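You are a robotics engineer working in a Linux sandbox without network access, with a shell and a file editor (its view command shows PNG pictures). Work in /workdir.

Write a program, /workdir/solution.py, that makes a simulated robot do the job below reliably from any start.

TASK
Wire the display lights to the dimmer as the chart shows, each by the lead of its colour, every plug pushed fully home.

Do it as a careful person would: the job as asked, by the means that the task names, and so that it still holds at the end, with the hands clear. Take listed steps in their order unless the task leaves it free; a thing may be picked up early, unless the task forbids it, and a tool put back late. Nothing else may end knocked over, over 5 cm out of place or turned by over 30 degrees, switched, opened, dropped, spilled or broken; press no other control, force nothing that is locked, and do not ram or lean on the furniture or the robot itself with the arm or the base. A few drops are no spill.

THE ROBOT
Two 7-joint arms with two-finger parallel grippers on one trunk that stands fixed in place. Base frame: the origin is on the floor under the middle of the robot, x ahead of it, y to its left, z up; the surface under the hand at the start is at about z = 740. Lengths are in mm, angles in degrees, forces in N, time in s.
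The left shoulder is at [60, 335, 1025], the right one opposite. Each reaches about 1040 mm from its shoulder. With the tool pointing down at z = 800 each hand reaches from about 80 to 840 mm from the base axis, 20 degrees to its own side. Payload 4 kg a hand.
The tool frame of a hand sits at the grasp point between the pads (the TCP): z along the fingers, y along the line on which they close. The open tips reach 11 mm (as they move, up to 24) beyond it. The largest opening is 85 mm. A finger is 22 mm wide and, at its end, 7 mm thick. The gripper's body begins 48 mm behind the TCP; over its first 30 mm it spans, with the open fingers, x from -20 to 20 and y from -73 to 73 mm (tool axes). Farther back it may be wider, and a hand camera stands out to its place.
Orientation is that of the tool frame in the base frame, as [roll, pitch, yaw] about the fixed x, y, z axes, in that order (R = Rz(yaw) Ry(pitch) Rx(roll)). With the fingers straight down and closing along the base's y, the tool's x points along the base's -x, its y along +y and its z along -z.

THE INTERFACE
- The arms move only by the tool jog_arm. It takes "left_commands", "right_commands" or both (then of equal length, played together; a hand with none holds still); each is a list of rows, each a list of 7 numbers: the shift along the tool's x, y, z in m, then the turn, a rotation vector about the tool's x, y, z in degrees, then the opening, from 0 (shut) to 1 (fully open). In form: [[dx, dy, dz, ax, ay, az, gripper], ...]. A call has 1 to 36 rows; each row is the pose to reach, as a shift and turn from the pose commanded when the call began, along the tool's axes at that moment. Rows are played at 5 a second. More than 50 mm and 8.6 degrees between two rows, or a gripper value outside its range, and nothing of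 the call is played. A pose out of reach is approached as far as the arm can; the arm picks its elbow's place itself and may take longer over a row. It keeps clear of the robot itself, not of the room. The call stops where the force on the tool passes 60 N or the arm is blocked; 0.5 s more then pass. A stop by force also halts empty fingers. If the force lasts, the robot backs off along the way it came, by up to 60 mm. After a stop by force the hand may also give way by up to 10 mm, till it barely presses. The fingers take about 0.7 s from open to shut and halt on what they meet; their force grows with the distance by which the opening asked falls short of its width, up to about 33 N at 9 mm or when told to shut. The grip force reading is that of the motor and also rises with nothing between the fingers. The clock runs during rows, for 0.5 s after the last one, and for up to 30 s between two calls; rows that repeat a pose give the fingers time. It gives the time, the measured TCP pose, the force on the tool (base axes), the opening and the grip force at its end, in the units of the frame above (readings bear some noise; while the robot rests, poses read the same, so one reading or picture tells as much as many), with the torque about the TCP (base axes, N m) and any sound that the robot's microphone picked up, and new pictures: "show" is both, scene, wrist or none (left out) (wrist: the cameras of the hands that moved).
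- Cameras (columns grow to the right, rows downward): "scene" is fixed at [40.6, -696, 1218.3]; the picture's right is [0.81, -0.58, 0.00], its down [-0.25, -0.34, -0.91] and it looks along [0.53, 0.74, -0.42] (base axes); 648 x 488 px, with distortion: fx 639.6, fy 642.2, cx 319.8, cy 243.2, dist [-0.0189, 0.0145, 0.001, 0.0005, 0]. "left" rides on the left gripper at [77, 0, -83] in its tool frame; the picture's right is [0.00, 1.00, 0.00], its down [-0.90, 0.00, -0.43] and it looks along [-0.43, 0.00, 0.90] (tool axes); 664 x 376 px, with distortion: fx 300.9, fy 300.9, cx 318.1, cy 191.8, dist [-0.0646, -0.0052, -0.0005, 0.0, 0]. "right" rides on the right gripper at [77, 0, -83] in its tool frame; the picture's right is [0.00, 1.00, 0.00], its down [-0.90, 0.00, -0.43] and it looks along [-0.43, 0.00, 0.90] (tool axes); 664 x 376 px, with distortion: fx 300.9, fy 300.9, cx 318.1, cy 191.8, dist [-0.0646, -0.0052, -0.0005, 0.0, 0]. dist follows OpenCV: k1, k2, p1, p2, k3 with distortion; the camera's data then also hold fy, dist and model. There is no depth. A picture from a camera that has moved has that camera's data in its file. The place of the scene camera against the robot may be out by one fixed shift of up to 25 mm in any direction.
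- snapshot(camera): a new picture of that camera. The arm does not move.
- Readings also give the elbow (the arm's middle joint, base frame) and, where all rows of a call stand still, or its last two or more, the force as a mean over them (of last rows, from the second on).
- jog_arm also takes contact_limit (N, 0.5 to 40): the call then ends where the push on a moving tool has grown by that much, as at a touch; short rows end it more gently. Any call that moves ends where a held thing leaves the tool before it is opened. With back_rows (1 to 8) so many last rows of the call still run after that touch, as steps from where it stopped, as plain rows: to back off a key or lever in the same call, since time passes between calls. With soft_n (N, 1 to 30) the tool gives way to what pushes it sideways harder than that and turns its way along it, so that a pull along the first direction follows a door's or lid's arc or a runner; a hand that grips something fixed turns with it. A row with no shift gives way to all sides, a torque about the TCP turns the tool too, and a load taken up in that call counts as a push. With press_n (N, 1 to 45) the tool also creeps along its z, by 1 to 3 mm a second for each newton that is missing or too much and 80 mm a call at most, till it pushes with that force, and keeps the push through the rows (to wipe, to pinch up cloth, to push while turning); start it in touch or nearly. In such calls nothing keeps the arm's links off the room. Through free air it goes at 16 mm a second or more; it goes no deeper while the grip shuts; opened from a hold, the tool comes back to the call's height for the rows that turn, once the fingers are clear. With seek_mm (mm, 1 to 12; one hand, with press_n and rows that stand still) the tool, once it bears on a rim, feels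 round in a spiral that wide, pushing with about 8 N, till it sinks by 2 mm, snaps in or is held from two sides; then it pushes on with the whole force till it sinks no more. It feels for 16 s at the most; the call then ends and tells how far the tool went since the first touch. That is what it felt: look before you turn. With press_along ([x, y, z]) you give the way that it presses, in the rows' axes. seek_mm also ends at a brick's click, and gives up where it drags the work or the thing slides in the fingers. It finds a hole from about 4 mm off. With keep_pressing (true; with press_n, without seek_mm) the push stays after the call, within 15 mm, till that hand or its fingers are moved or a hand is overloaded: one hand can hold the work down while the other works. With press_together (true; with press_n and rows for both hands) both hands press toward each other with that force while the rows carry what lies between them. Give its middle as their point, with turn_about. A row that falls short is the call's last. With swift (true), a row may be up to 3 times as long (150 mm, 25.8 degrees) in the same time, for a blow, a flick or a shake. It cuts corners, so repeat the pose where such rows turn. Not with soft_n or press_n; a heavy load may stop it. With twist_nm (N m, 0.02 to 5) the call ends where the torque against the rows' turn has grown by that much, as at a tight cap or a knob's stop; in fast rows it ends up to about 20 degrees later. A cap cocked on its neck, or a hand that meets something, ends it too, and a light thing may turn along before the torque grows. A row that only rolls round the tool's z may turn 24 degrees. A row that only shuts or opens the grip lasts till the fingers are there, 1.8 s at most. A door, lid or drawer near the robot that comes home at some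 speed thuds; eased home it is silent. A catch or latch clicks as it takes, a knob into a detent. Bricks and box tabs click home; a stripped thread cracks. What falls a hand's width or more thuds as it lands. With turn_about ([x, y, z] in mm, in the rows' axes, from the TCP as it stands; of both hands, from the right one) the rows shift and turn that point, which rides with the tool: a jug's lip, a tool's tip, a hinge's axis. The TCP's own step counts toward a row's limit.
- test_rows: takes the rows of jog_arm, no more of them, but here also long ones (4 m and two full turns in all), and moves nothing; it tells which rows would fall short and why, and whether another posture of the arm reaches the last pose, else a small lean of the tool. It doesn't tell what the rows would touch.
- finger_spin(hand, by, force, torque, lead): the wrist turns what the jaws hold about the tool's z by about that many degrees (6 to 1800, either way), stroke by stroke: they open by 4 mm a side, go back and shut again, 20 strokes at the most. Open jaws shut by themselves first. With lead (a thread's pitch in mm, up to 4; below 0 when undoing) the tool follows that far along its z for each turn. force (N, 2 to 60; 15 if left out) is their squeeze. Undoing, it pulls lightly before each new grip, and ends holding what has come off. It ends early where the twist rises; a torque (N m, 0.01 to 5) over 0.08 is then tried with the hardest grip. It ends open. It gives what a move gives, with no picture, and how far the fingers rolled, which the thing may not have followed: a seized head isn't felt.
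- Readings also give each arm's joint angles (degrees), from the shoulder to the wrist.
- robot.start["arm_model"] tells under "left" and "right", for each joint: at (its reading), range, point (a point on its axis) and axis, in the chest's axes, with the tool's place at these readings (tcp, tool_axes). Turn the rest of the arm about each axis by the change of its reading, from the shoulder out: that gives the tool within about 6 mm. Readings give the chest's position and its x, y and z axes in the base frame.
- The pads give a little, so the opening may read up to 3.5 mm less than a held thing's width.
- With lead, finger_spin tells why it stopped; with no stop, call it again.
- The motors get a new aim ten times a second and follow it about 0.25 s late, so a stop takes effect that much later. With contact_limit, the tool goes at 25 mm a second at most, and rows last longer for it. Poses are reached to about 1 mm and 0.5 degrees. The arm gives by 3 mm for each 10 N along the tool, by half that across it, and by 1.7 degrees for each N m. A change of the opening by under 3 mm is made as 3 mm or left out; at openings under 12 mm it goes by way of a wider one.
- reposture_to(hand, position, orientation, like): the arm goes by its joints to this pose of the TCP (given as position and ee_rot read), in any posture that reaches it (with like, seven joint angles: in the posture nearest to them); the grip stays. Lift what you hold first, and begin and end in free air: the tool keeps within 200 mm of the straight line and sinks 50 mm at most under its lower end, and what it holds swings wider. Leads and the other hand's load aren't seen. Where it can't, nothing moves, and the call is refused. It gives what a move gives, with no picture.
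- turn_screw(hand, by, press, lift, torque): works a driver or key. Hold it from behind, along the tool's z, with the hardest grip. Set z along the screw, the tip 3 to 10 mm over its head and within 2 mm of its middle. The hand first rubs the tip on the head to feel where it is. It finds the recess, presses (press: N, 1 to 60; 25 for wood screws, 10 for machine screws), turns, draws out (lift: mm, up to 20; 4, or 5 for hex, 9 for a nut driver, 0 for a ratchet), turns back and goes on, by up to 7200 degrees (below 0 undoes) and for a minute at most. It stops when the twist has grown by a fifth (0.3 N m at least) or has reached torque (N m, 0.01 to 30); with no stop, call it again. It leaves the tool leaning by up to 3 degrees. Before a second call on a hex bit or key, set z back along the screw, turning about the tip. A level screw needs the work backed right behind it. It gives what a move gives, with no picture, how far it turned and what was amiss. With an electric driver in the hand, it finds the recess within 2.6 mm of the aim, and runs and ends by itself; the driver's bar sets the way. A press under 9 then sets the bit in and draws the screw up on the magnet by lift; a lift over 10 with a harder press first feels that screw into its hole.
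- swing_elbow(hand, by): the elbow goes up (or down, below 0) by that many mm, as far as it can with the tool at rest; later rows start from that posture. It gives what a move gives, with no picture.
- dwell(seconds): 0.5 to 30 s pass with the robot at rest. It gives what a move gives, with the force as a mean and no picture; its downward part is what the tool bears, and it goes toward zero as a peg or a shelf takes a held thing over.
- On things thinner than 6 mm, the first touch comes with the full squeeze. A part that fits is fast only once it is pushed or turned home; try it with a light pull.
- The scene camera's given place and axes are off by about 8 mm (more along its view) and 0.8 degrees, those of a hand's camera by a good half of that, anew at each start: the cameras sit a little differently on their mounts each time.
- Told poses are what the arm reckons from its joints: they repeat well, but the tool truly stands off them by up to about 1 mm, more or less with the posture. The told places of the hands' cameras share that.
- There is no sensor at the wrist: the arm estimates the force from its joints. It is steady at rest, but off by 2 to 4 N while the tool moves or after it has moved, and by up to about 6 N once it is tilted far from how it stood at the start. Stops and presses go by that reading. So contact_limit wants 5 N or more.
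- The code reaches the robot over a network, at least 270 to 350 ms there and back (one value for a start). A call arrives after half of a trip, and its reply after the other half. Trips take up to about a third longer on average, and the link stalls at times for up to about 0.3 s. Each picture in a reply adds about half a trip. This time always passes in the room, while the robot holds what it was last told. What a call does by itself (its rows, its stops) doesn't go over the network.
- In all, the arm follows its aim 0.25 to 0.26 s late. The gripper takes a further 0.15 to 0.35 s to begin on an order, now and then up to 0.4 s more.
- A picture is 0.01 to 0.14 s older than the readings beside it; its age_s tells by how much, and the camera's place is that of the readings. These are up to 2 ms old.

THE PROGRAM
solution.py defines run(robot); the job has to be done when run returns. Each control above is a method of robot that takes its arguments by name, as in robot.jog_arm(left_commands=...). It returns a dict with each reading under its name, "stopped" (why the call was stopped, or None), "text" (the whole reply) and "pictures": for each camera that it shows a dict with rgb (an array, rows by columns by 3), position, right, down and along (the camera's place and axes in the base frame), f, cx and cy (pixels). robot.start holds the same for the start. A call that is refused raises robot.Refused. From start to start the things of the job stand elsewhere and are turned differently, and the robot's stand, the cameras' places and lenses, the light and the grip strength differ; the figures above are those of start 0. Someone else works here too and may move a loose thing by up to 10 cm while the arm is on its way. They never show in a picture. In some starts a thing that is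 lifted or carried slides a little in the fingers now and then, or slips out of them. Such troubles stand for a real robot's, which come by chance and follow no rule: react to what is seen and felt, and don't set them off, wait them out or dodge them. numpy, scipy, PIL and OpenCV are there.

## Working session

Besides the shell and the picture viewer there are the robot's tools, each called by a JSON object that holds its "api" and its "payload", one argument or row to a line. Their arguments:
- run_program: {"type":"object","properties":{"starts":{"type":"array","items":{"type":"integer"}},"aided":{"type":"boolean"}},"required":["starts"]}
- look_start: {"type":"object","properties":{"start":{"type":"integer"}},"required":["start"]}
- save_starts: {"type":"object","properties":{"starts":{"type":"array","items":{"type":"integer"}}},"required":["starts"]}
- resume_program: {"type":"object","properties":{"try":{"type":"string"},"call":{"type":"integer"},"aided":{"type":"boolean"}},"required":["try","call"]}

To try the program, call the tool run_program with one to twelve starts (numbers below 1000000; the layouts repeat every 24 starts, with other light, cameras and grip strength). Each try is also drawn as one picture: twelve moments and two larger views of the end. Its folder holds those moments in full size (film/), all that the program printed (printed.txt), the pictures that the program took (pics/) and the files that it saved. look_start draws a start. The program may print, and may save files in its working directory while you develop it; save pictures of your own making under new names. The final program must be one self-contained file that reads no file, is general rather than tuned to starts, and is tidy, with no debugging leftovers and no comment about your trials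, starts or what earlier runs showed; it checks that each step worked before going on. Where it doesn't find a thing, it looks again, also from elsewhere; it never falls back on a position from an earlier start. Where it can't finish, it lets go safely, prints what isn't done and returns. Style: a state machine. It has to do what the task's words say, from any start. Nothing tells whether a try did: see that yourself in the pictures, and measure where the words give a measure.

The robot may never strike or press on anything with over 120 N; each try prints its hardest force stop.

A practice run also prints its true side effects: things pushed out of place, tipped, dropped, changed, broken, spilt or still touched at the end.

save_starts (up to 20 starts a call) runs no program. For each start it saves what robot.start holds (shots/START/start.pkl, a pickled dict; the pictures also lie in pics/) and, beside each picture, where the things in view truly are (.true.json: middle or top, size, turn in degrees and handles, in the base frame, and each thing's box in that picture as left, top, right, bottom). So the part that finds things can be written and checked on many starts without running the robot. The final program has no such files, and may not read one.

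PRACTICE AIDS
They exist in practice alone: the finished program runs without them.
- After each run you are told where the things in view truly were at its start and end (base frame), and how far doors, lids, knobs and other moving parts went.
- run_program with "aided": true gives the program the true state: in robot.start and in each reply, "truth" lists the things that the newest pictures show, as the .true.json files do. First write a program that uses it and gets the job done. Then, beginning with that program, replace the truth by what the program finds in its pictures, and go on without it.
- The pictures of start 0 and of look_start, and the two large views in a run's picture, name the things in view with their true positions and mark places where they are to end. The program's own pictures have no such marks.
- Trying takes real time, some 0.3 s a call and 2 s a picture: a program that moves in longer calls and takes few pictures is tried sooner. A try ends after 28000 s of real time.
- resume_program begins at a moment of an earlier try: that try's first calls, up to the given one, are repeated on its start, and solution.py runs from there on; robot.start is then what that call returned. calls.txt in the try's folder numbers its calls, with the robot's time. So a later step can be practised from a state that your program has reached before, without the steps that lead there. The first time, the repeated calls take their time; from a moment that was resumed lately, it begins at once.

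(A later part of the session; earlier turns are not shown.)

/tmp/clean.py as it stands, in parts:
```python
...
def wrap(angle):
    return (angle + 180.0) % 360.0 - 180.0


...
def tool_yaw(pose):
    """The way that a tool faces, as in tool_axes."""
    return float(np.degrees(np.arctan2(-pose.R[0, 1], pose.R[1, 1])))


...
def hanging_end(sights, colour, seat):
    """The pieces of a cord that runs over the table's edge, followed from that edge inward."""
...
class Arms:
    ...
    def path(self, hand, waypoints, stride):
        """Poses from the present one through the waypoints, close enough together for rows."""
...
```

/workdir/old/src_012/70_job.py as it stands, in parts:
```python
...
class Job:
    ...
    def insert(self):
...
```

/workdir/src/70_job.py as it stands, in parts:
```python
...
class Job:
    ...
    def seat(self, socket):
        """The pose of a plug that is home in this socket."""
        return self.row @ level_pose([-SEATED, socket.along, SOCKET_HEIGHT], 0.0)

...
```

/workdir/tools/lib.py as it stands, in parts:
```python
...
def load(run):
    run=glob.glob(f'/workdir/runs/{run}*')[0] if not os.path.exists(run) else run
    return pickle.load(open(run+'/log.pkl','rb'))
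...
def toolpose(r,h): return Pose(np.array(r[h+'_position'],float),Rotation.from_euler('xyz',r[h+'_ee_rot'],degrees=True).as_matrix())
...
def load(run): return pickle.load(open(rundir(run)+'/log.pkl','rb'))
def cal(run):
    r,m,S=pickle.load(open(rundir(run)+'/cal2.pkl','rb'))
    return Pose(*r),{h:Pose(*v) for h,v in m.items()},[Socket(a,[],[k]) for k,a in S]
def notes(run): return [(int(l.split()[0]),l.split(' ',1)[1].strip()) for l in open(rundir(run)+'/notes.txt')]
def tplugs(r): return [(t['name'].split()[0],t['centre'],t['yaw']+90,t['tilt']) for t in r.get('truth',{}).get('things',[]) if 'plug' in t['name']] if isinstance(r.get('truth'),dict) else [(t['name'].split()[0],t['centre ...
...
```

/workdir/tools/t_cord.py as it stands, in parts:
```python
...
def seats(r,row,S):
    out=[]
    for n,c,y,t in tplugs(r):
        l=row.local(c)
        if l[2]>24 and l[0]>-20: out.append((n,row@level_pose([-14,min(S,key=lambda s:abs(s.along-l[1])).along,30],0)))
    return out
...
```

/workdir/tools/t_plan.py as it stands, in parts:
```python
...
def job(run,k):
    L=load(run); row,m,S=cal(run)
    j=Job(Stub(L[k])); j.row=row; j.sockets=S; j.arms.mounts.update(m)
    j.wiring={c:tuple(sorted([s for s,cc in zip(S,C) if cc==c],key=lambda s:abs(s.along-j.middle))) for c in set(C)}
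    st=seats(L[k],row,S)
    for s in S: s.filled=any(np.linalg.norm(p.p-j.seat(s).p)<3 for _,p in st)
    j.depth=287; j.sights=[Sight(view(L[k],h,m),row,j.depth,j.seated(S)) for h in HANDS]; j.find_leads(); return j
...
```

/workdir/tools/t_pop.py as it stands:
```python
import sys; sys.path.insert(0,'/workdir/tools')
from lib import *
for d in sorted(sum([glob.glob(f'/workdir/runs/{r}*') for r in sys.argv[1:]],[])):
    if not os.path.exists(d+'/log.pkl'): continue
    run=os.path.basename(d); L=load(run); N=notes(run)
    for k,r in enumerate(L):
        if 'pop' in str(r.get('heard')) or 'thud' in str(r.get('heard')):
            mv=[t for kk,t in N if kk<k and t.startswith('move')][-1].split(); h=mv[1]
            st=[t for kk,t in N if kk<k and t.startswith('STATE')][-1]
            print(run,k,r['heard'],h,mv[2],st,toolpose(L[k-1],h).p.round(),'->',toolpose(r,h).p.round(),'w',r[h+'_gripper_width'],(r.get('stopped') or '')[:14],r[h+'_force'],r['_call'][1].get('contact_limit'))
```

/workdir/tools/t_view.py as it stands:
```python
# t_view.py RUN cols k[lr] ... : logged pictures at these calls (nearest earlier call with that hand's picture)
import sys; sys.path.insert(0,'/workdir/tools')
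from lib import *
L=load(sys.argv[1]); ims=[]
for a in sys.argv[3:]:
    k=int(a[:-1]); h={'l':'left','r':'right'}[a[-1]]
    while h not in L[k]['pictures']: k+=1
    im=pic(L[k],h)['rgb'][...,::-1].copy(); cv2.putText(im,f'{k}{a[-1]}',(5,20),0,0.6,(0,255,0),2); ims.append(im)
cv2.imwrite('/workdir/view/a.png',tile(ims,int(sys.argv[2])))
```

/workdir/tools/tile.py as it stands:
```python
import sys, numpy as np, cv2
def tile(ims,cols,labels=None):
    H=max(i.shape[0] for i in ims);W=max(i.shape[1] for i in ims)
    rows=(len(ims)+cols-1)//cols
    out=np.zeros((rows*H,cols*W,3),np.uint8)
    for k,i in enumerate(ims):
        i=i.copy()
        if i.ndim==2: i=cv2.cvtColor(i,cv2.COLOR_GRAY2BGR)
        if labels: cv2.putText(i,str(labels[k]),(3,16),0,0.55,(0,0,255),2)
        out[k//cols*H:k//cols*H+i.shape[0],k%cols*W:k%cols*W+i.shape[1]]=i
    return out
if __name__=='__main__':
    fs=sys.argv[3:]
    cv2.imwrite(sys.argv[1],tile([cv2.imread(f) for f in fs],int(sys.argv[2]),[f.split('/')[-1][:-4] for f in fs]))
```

```bash
cd /workdir; python tools/t_pop.py 033 | cut -c1-170; python tools/brief.py -a 033_start189 | cut -c1-230;  python tools/brief.py 033_start188 | cut -c1-230
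```

```text
033_start189 178 thud, thud right blue STATE release [ 492. -308.  791.] -> [ 492. -308.  836.] w 70.0  [0.2, -2.3, -0.8] 8.0
== 033_start189
23 l yel 678,-14,-126 s-4 L-15 R L-20 >s-4 p0 t0 L h-0.7 w16.8 lay [647 -52] -100
38 r yel 646,-49,-116 s-4 O I-20 TILT(z1.5 p6 r0 L0.0 L) >s-4 p0 t0 L h0.3 w16.0 lay [509 -60] -143
59 r yel 634,14,-124 s-4 O I-20 >s-4 p0 t11 I h-0.0 w16.0 P gap9.8 SNAP
79 r blu 613,-80,74 s-4 I20 >s-4 p0 t0 I h10.9 GIVEUP
93 l blu 611,-83,-121 s-9 L10 I20 | l blu 613,-78,72 s16 C20 >s-14 p0 t0 L h1.2 w16.4 lay [ 509 -140 ] 73
111 l red 510,1,-120 s-4 L10 I60 >s-4 p0 t0 I h-0.3 w12.0 P gap1.3 SNAP
129 r bla 541,-272,57 s-4 I-60 >s-4 p0 t0 I h0.1 w12.0 P gap-0.5 SNAP
146 r blu 607,-110,173 s-4 I20 | r blu 607,-115,8 s44 C20 >s44 p0 t110 C h18.0 GIVEUP
160 r blu 608,-111,19 s-4 I20 | r blu 608,-115,6 s44 C20 >s44 p43 t105 C h-0.5 | r blu 599,-117,6 s-4 C20 | r blu 515,-141,17 arc96 L20 >arc96 p0 t0 L h0.1 w3.2 lay [ 529 -220 ] 67
182 l bla 453,-162,93 s-4 I180 >s-4 p0 t0 I h-0.7 w12.0 P gap0.6 SNAP
200 r yel 588,-232,-105 s-4 O I-320 TILT(z2.1 p0 r86 L0.0 I) >s-4 p0 t0 I h0.7 w12.0 | r yel 588,-231,-105 s-4 O I-320 | r yel 592,-231,-103 s16 L-320 | r yel 598,-196,-95 arc36 L-320 >arc36 p0 t15 L h0.5 w2.0 lay [569 100] -87
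231 r yel 574,125,-30 s-4 I-320 | l yel 573,124,-30 s16 L-15 H-320 >s-4 p0 t0 L h-0.5 w18.4 lay [589 220] 71
249 r yel 587,206,38 s-4 L10 I-320 TILT(z5.4 p18 r30 L20.0 I) >s-4 p0 t0 I h-0.1 w19.6 P gap5.3 off[-5.3 -0.2 -0.3] S gap-2.3 SNAP
271 r red 464,26,-103 s-4 I-180 | r red 463,27,-107 s-4 O I-180 >s-4 p0 t0 I h0.4 w12.0 P gap0.7 SNAP
307 RESEAT >s-4 p0 t0 P h0.1 w16.0 P gap-0.5 off[0.5 0.3 0.4] P gap-0.6 off[ 0.6 -0. -1.4]
 INSP yellow True 0.4
== 033_start188
38 l blu 572,-219,84 s-4 R L20 >s-4 p0 t0 L h-0.1 w16.6 lay [ 547 -169 ] 81
67 l red 445,-99,-53 s30 C60 >s30 p0 t0 C h0.1 | l red 444,-99,-52 s-4 C60 >s-4 p0 t51 I h0.5 w12.2 P gap-1.5 SNAP
88 r bla 403,-243,141 s23 C-60 >s23 p0 t0 C h0.0 | r bla 403,-244,143 s-4 C-60 | r bla 426,-255,149 s-4 I-60 >s10 p0 t14 L h-0.1 w12.2 lay [ 469 -241 ] 148
127 l blu 527,-148,71 arc96 L320 >arc86 p2 t115 L h2.5 w0.0 GIVEUP
140 l blu 527,-171,96 arc150 L320 | r blu 521,-152,104 arc130 L320 >arc130 p10 t78 L h2.2 w1.9 lay [ 469 -121 ] 79
161 r blu 552,-196,114 arc150 L320 >arc170 p0 t43 L h2.0 w2.6 lay [ 449 -181 ] 97
177 r bla 329,-290,180 arc216 L180 >arc216 p0 t0 L h-0.8 w2.9 HAUL 252
208 l blu 507,-118,18 arc84 L320 >arc84 p22 t65 L h1.9 w2.9 lay [ 489 -201 ] 48
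224 l blu 419,-93,-30 arc186 L320 >arc176 p0 t0 L h2.1 w3.2 lay [ 449 -161 ] 70 TANGLED [6.0, -0.8, -3.7]
241 l blu 459,-122,178 s4 L320 UNSEEN GIVEUP
250 r blu 459,-122,177 s4 L320 UNSEEN GIVEUP
259 r yel 544,-93,-6 s-4 I-320 | r yel 538,-93,-7 s-9 I-320 | r yel 484,-82,-15 arc60 L-320 >arc60 p0 t0 L h-0.8 w3.2 lay [ 429 -221 ] 56
275 r blu 551,-159,-12 arc36 L320 >arc36 p101 t108 L h0.1 w3.2 lay [ 469 -281 ] 37
291 l blu 563,-178,-20 s-9 L20 I320 >s-9 p52 t59 L h8.1 GIVEUP
302 l blu 482,-151,-18 arc84 L320 >arc94 p2 t142 L h5.6 GIVEUP
314 r blu 482,-150,-18 arc84 L320 >arc84 p0 t83 L h2.0 w0.0 GIVEUP
326 r blu 557,-191,-33 s-9 L20 I320 >s-9 p0 t97 I h1.0 w16.0 LOST
343 l red 373,-36,-84 arc78 L-180 >arc78 p0 t0 L h-0.3 w3.2 lay [409 19] -105
374 r yel 477,-190,11 s-4 I-320 >s16 p0 t0 C h0.4 | r yel 476,-191,9 s-4 C-320 >s-4 p0 t6 I h-0.3 w16.0 P gap-0.3 SNAP
397 r blu 566,-191,-33 s10 R L320 >s10 p0 t0 L h0.5 w16.6 lay [ 547 -221 ] -32
 INSP blue True 1.0 INSP black True 0.8
438 RESEAT >s-4 p0 t0 P h0.5 w12.2 P gap-0.5 off[0.5 0.4 0.4] P gap-2.0 off[2. 0.8 0.2]
446 RESEAT >s-4 p5 t220 P h0.3 w16.0 P gap-1.1 off[1.1 0.7 0.9] P gap-7.0 off[ 7.  1. -0.6]
466 RESEAT >s-4 p0 t159 P h0.1 w16.0 P gap-0.9 off[0.9 0.6 1.2] P gap-7.1 off[ 7.1 0.8 -0.5]
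474 RESEAT >s-4 p0 t0 P h-0.7 w16.0 P gap-0.7 off[0.7 0.3 0.5] P gap-2.0 off[ 2.  0.2 -2.6]
 INSP red True 0.5
495 RESEAT >s-4 p0 t0 P h-0.2 w12.2 P gap-0.8 off[0.8 0.2 0.2] P gap-2.7 off[ 2.7 0.5 -0.6]
503 RESEAT >s-4 p0 t32 P h-0.4 w12.2 P gap-1.4 off[1.4 0.5 1.1] P gap-5.9 off[ 5.9 0.8 -0.3]
```

```bash
cd /workdir; python tools/t_view.py 033_start189 3 79r 111r 129r 146r 160r 168r 182r 182l 146l; python - <<'E'
import sys; sys.path.insert(0,'/workdir/tools')
from lib import *
L=load('033_start189')
for k in [111,129,146,160]+list(range(168,181)):
    r=L[k]; T=r.get('truth'); T=T['things'] if isinstance(T,dict) else T
    print(k,toolpose(r,'right').p.round(),r['right_gripper_width'],r.get('heard') or '',[(t['name'][5:9],[round(c) for c in t['centre']]) for t in T if 'blue' in t['name']])
E
grep -E "^(146|160) plugs" runs/033_start189/notes.txt
```

```text
111 [ 531. -266. 1015.] 85.2  [('lead', [441, -177, 654]), ('plug', [418, -215, 428]), ('plug', [608, -111, 748])]
129 [ 532. -266. 1015.] 85.2  [('lead', [439, -167, 653]), ('plug', [412, -176, 426]), ('plug', [608, -111, 748])]
146 [ 531. -265. 1015.] 85.2  [('lead', [439, -167, 653]), ('plug', [412, -176, 426]), ('plug', [608, -111, 748])]
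160 [ 642. -390. 1016.] 85.2  [('lead', [439, -167, 653]), ('plug', [412, -176, 426]), ('plug', [608, -111, 748])]
168 [ 595. -118.  838.] 26.0  [('lead', [439, -167, 653]), ('plug', [412, -176, 426]), ('plug', [608, -111, 748])]
169 [ 514. -140.  836.] 16.8  [('lead', [439, -167, 653]), ('plug', [412, -176, 426]), ('plug', [608, -111, 748])]
170 [ 515. -140.  788.] 16.8  [('lead', [439, -167, 653]), ('plug', [412, -176, 426]), ('plug', [608, -111, 748])]
171 [ 516. -141.  766.] 16.8  [('lead', [439, -167, 653]), ('plug', [412, -176, 426]), ('plug', [608, -111, 748])]
172 [ 515. -141.  766.] 3.2  [('lead', [439, -167, 653]), ('plug', [412, -176, 426]), ('plug', [608, -111, 748])]
173 [ 481. -151.  798.] 3.2  [('lead', [426, -164, 639]), ('plug', [413, -172, 395]), ('plug', [569, -119, 751])]
174 [ 493. -309.  797.] 3.2  [('lead', [431, -306, 652]), ('plug', [417, -318, 415]), ('plug', [516, -219, 751])]
175 [ 492. -309.  768.] 3.2  [('lead', [421, -310, 646]), ('plug', [402, -315, 416]), ('plug', [516, -216, 748])]
176 [ 492. -309.  768.] 70.0  [('lead', [414, -327, 626]), ('plug', [404, -350, 382]), ('plug', [512, -216, 749])]
177 [ 492. -308.  791.] 70.0  [('lead', [399, -238, 342]), ('plug', [401, -198, 108]), ('plug', [373, -259, 567])]
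178 [ 492. -308.  836.] 70.0 thud, thud [('lead', [326, -252, 5]), ('plug', [433, -134, 6]), ('plug', [351, -167, 8])]
179 [ 492. -309.  891.] 70.0  [('lead', [326, -252, 5]), ('plug', [433, -134, 6]), ('plug', [351, -167, 8])]
180 [ 491. -307.  965.] 70.0  [('lead', [326, -252, 5]), ('plug', [433, -134, 6]), ('plug', [351, -167, 8])]
146 plugs red 464,26,-105 0.85 blu 606,-110,173 0.67 yel 578,-197,-128 0.83 bla 487,-162,53 0.88
160 plugs red 462,26,-107 0.81 blu 608,-110,19 0.80 yel 578,-196,-129 0.84 bla 488,-161,53 0.87
```

View /workdir/view/a.png

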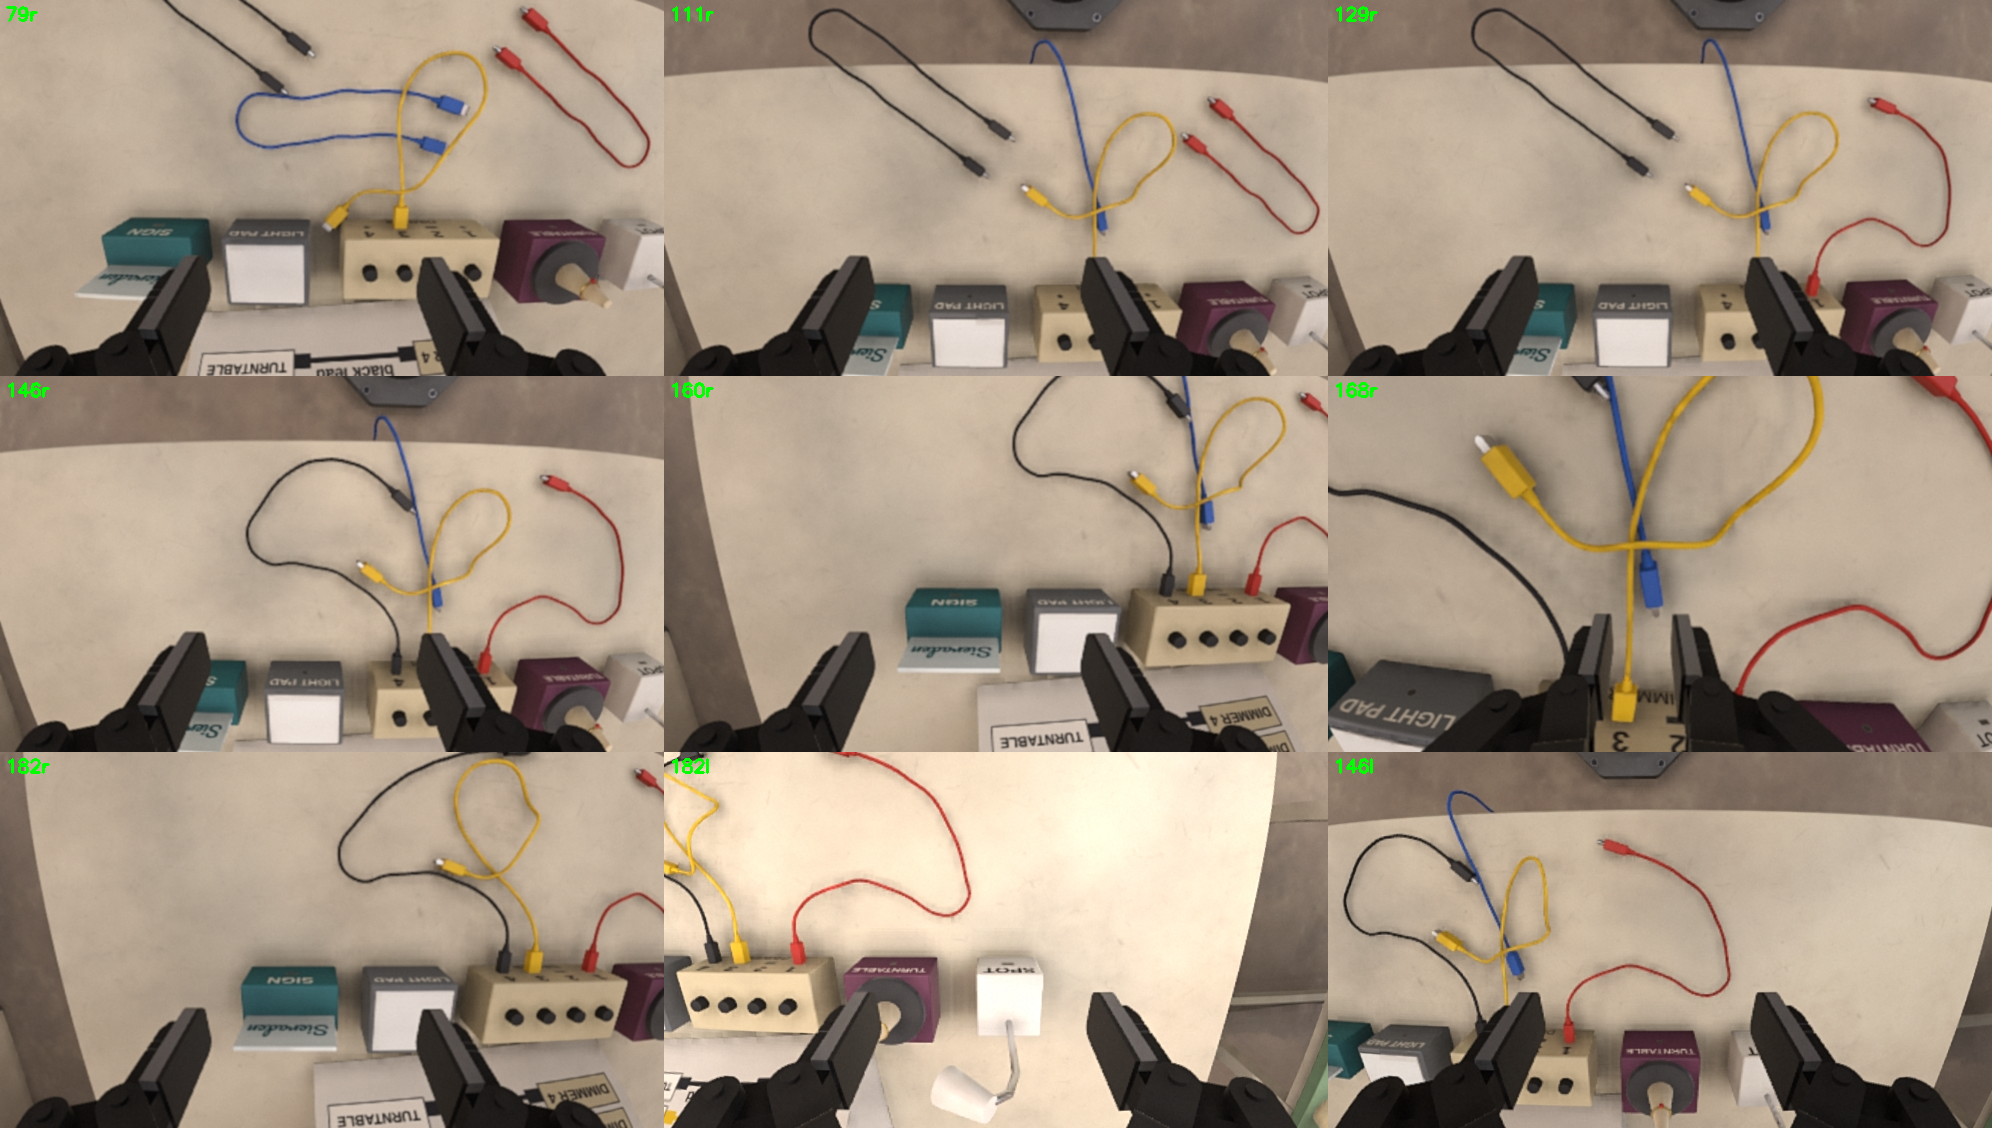

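```bash
cd /workdir; python - <<'E'
import sys; sys.path.insert(0,'/workdir/tools')
from lib import *
L=load('033_start189'); N=notes('033_start189')
for k in [79,86,93]+list(range(96,112)):
    r=L[k]; T=r.get('truth'); T=T['things'] if isinstance(T,dict) else T
    s=' '.join(t[6:] for kk,t in N if kk==k-1 and t.startswith('STATE'))
    print(k,s,toolpose(r,'left').p.round(),round(tool_yaw(toolpose(r,'left'))),r['left_gripper_width'],r.get('heard') or '',[(t['name'][5:9],[round(c) for c in t['centre']],round(t.get('yaw',0)+90)) for t in T if 'blue' in t['name']])
E
python tools/t_view.py 033_start189 3 23r 38r 59r 93r 95l 98l
```

```text
79  [ 591.   40. 1016.] 0 84.8  [('lead', [579, -212, 743], 90), ('plug', [564, -64, 746], 73), ('plug', [612, -80, 746], 75)]
86  [ 329.  439. 1028.] 20 84.8  [('lead', [579, -212, 743], 90), ('plug', [564, -64, 746], 73), ('plug', [612, -80, 746], 75)]
93  [ 533.   65. 1016.] 0 84.8  [('lead', [579, -212, 743], 90), ('plug', [564, -64, 746], 73), ('plug', [613, -80, 746], 74)]
96  [618. -72. 838.] -121 26.4  [('lead', [579, -212, 743], 90), ('plug', [564, -64, 746], 73), ('plug', [613, -80, 746], 74)]
97 approach [604. -56. 964.] 15 30.4  [('lead', [579, -212, 743], 90), ('plug', [564, -64, 746], 73), ('plug', [613, -80, 746], 74)]
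98  [617. -63. 835.] 72 30.4  [('lead', [579, -212, 743], 90), ('plug', [564, -64, 746], 73), ('plug', [613, -80, 746], 74)]
99 descend [608. -94. 788.] 73 26.4  [('lead', [579, -212, 743], 90), ('plug', [564, -64, 746], 73), ('plug', [613, -80, 746], 74)]
100  [608. -94. 767.] 73 26.8  [('lead', [579, -211, 743], 90), ('plug', [564, -64, 746], 73), ('plug', [608, -79, 746], 75)]
101 grip [609. -94. 767.] 73 16.4  [('lead', [580, -211, 743], 90), ('plug', [564, -64, 746], 73), ('plug', [613, -78, 746], 76)]
102 lift [ 598. -127.  798.] 73 2.4  [('lead', [482, -154, 667], 90), ('plug', [556, -114, 479], 109), ('plug', [614, -110, 748], 27)]
103 lay_down [ 505. -154.  798.] 73 2.4  [('lead', [449, -204, 662], 90), ('plug', [450, -311, 461], 109), ('plug', [608, -112, 748], 202)]
104  [ 505. -154.  768.] 73 2.4  [('lead', [453, -166, 653], 90), ('plug', [463, -169, 430], 108), ('plug', [607, -112, 748], -58)]
105 release [ 506. -154.  768.] 73 70.4  [('lead', [418, -158, 657], 90), ('plug', [330, -142, 439], 122), ('plug', [608, -111, 748], -3)]
106  [ 504. -154.  793.] 73 70.4  [('lead', [418, -154, 657], 90), ('plug', [329, -127, 441], 113), ('plug', [608, -111, 748], 9)]
107  [ 504. -154.  838.] 73 70.4  [('lead', [459, -178, 656], 90), ('plug', [488, -216, 441], 112), ('plug', [608, -111, 748], 204)]
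108  [ 504. -155.  893.] 73 70.4  [('lead', [455, -176, 655], 90), ('plug', [472, -209, 435], 111), ('plug', [608, -111, 748], 209)]
109  [ 504. -155.  965.] 73 70.4  [('lead', [437, -171, 653], 90), ('plug', [404, -190, 425], 109), ('plug', [608, -111, 748], -33)]
110 survey [ 590.   42. 1016.] 0 85.2  [('lead', [429, -157, 654], 90), ('plug', [374, -140, 430], 110), ('plug', [608, -111, 748], 7)]
111  [ 533.   64. 1016.] 0 85.2  [('lead', [441, -177, 654], 90), ('plug', [418, -215, 428], 109), ('plug', [608, -111, 748], 234)]
```

View /workdir/view/a.png

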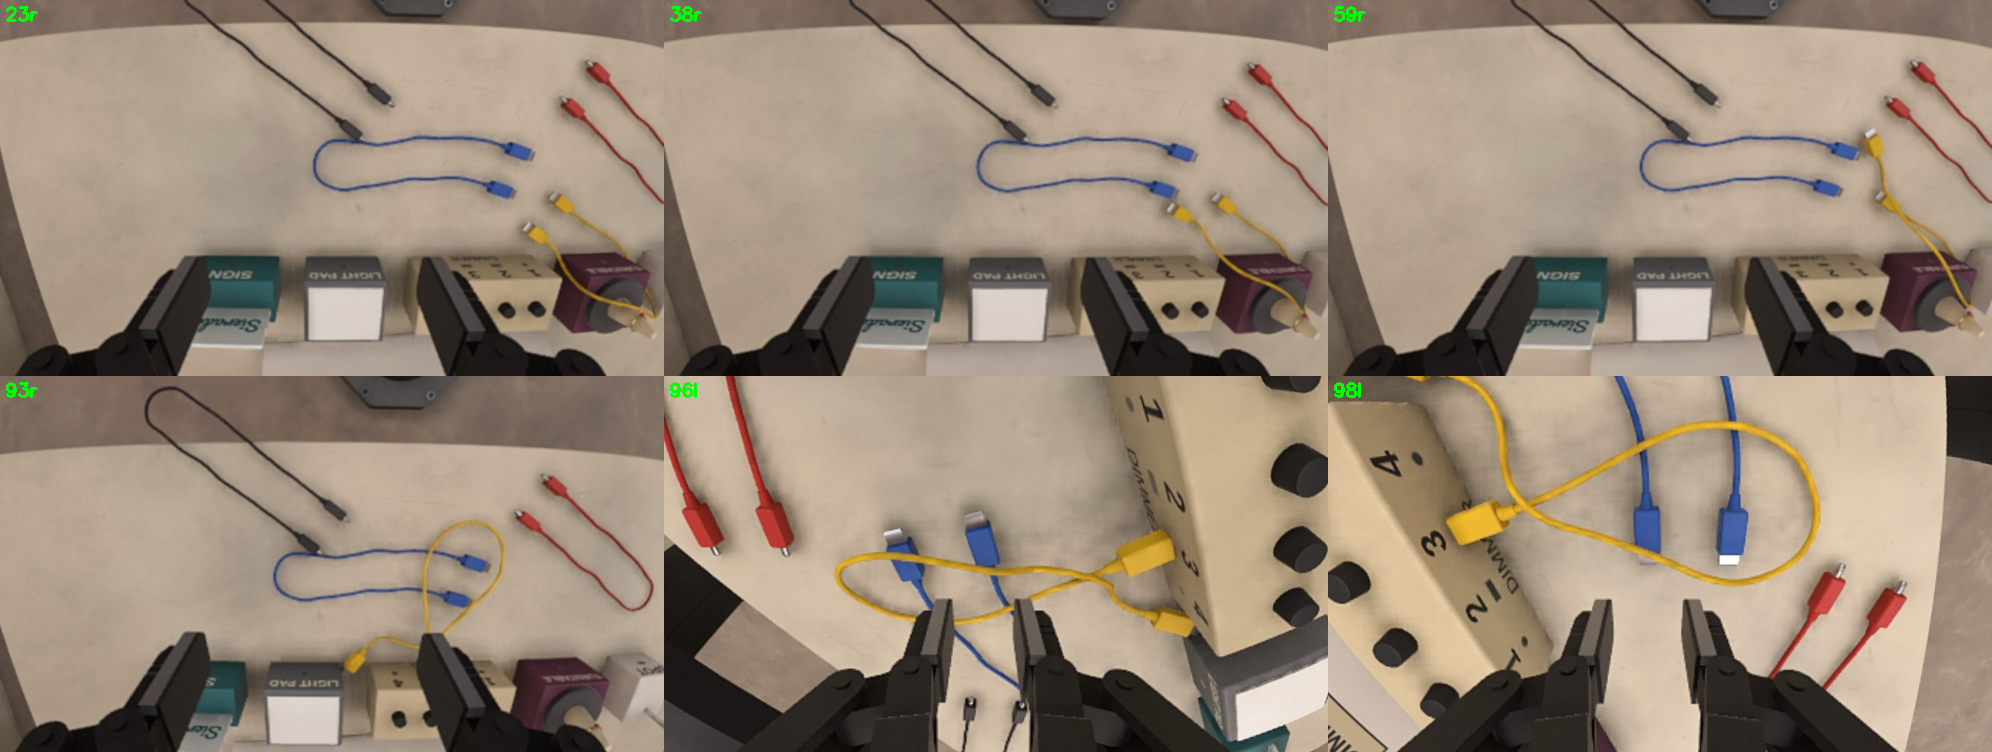

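```bash
cd /workdir; python tools/t_view.py 033_start188 4 53r 67r 111r 127r 140r 161r 177r 208r 224r 241r 275r 291r 326r 343r 397r 412r; python - <<'E'
import sys; sys.path.insert(0,'/workdir/tools')
from lib import *
L=load('033_start188'); N=notes('033_start188')
for k,t in N:
    if t.startswith('plugs') and 50<k<430:
        print(k,[( [round(c) for c in p[1]],round(wrap(p[2])),round(p[3])) for p in tplugs(L[k]) if p[0]=='blue' and abs(p[1][2]-770)>2],[x for x in t.replace('plugs ','').replace('blu','|blu').replace(' yel','|').replace(' bla','|').split('|') if x.startswith('blu')])
E
```

```text
52 [([510, -198, 746], 68, 90), ([547, -167, 746], 81, 90)] ['blu 509,-198,71 0.86! ', 'blu 546,-168,84 0.84!']
67 [([502, -138, 746], 30, 90)] ['blu 500,-142,-134 0.82']
88 [([502, -138, 746], 31, 90)] ['blu 503,-136,32 0.82']
109 [([530, -102, 746], 47, 90)] ['blu 534,-103,-125 0.68!']
127 [([589, -57, 746], 42, 90)] ['blu 578,-68,40 0.60!']
140 [([590, -55, 746], 46, 90)] ['blu 556,-80,-139 0.61!']
161 [([593, -57, 746], 58, 90)] []
177 [([586, -96, 746], 16, 90)] ['blu 584,-98,11 0.65!']
192 [([575, -105, 746], 24, 90)] ['blu 568,-106,174 0.80!']
208 [([586, -92, 746], 10, 90)] ['blu 586,-91,12 0.68!']
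224 [([587, -103, 746], 27, 90)] ['blu 574,-106,172 0.68!']
241 [([587, -160, 746], -28, 90)] ['blu 458,-122,178 0.62']
250 [([587, -160, 746], -28, 90)] ['blu 459,-122,177 0.63']
259 [([587, -160, 746], -28, 90)] ['blu 461,-121,169 0.62']
275 [([586, -167, 746], -12, 90)] ['blu 585,-169,-18 0.81!']
291 [([564, -177, 746], -18, 90)] ['blu 562,-178,-19 0.88!']
302 [([561, -177, 746], -22, 90)] ['blu 560,-178,-24 0.84!']
314 [([561, -178, 746], -22, 90)] ['blu 561,-178,-24 0.87!']
326 [([557, -191, 746], -32, 90)] ['blu 556,-191,-32 0.86!']
343 [([538, -193, 746], -41, 90)] ['blu 536,-193,-44 0.86']
357 [([536, -192, 746], -42, 90)] ['blu 535,-192,-41 0.87']
374 [([537, -194, 746], -43, 90)] ['blu 536,-194,-43 0.87']
397 [([566, -191, 746], -32, 90)] ['blu 565,-191,-32 0.85!']
411 [([548, -220, 746], -45, 90)] ['blu 547,-220,-45 0.88']
```

View /workdir/view/a.png

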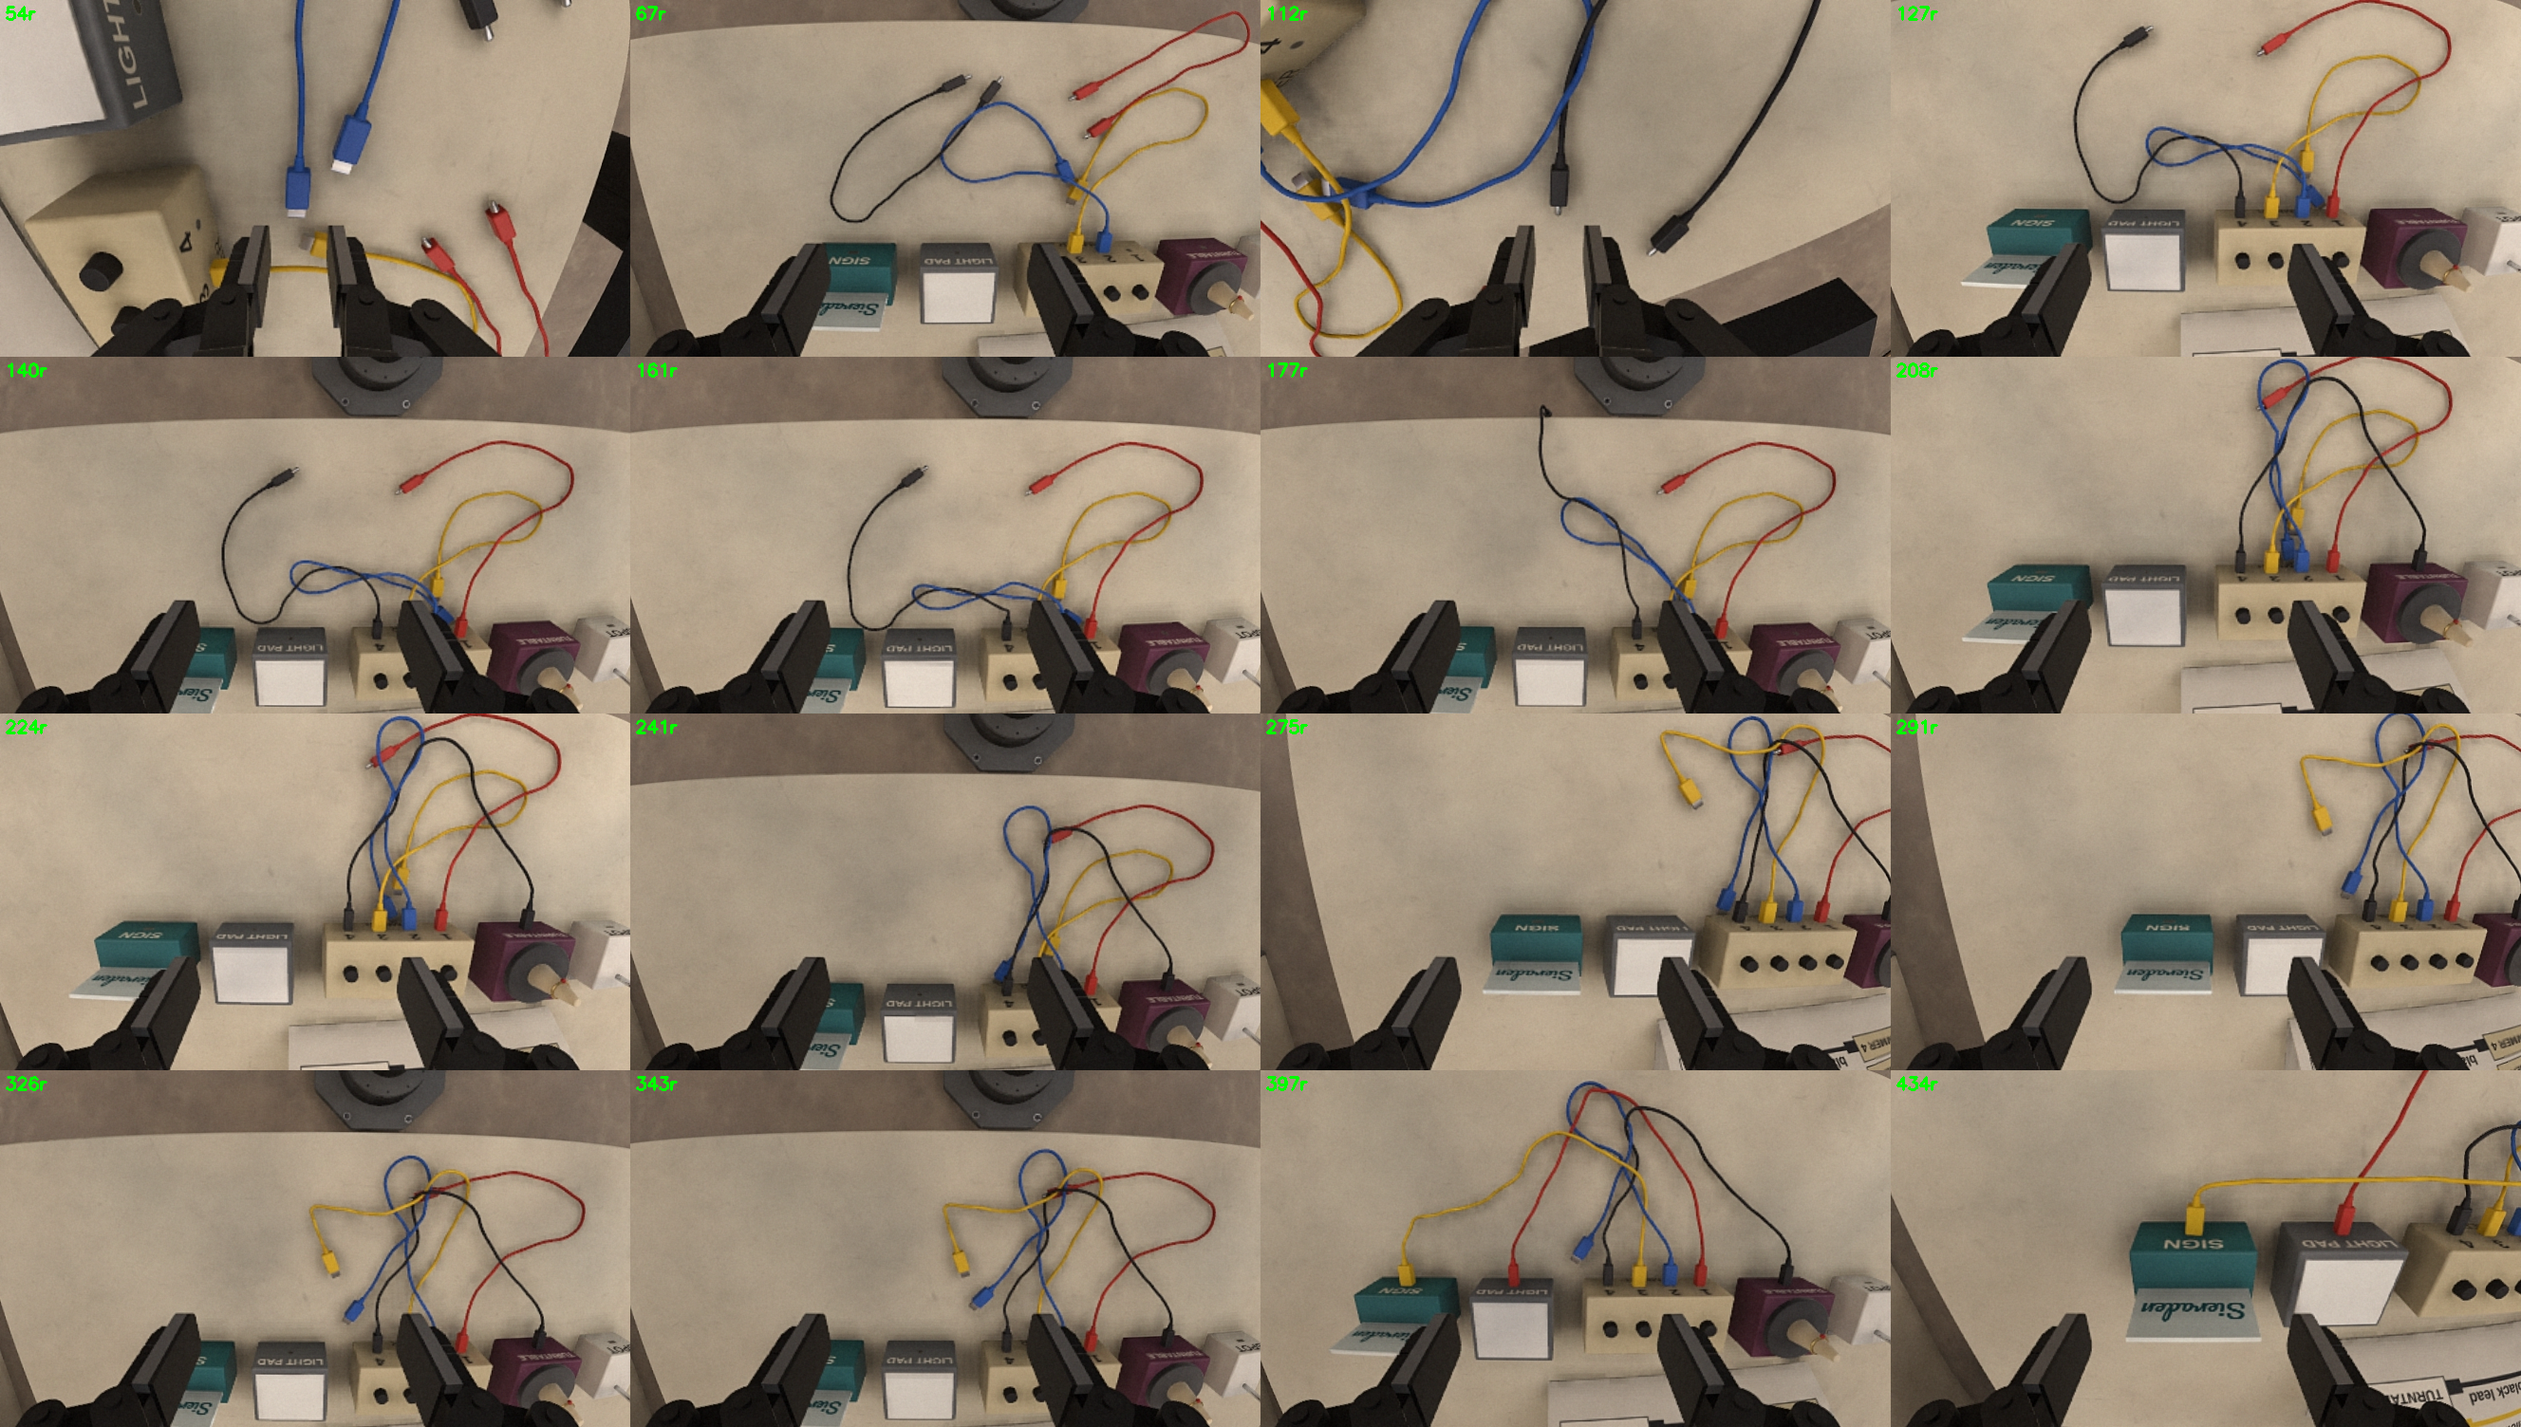

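```bash
cd /workdir; cat > tools/t_miss.py <<'E'
# surveys in which a lead with no seated plug showed fewer than two plugs
import sys; sys.path.insert(0,'/workdir/tools')
from t_plan import *
n=0
for d in sorted(sum([glob.glob(f'/workdir/runs/{r}*') for r in sys.argv[1:]],[])):
    if not os.path.exists(d+'/log.pkl'): continue
    run=os.path.basename(d); L=load(run); row,m,S=cal(run)
    for k,t in notes(run):
        if not t.startswith('plugs'): continue
        st=seats(L[k],row,S); n+=1
        for c in ('red','black','blue','yellow'):
            P=[p for p in tplugs(L[k]) if p[0]==c]
            if not any(cc==c for cc,_ in st) and t.count(c[:3])<2 and not any(p[1][2]<50 for p in P):
                j=job(run,k); H=hanging_end(j.sights,c,j.seat(j.wiring[c][0]))
                print(run,k,c,t.count(c[:3]),[np.round(p[1]).tolist() for p in P],'hanging pieces',len(H))
print(n)
E
cd tools; timeout 570 python t_miss.py 018 019 021 029 031 032 033 | cut -c1-200 | awk '!/032_start172/ || $2<120' | tail -40
```

```text
018_start8 78 red 1 [[311.0, 71.0, 746.0], [359.0, 57.0, 746.0]] hanging pieces 0
018_start8 92 red 1 [[311.0, 71.0, 746.0], [359.0, 57.0, 746.0]] hanging pieces 0
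032_start172 97 red 1 [[372.0, -92.0, 746.0], [478.0, -35.0, 746.0]] hanging pieces 0
033_start189 111 blue 1 [[418.0, -215.0, 428.0], [608.0, -111.0, 748.0]] hanging pieces 8
033_start189 129 blue 1 [[412.0, -176.0, 426.0], [608.0, -111.0, 748.0]] hanging pieces 8
033_start189 146 blue 1 [[412.0, -176.0, 426.0], [608.0, -111.0, 748.0]] hanging pieces 8
033_start189 160 blue 1 [[412.0, -176.0, 426.0], [608.0, -111.0, 748.0]] hanging pieces 0
033_start200 64 blue 1 [[443.0, 82.0, 746.0], [494.0, 72.0, 746.0]] hanging pieces 0
995
```

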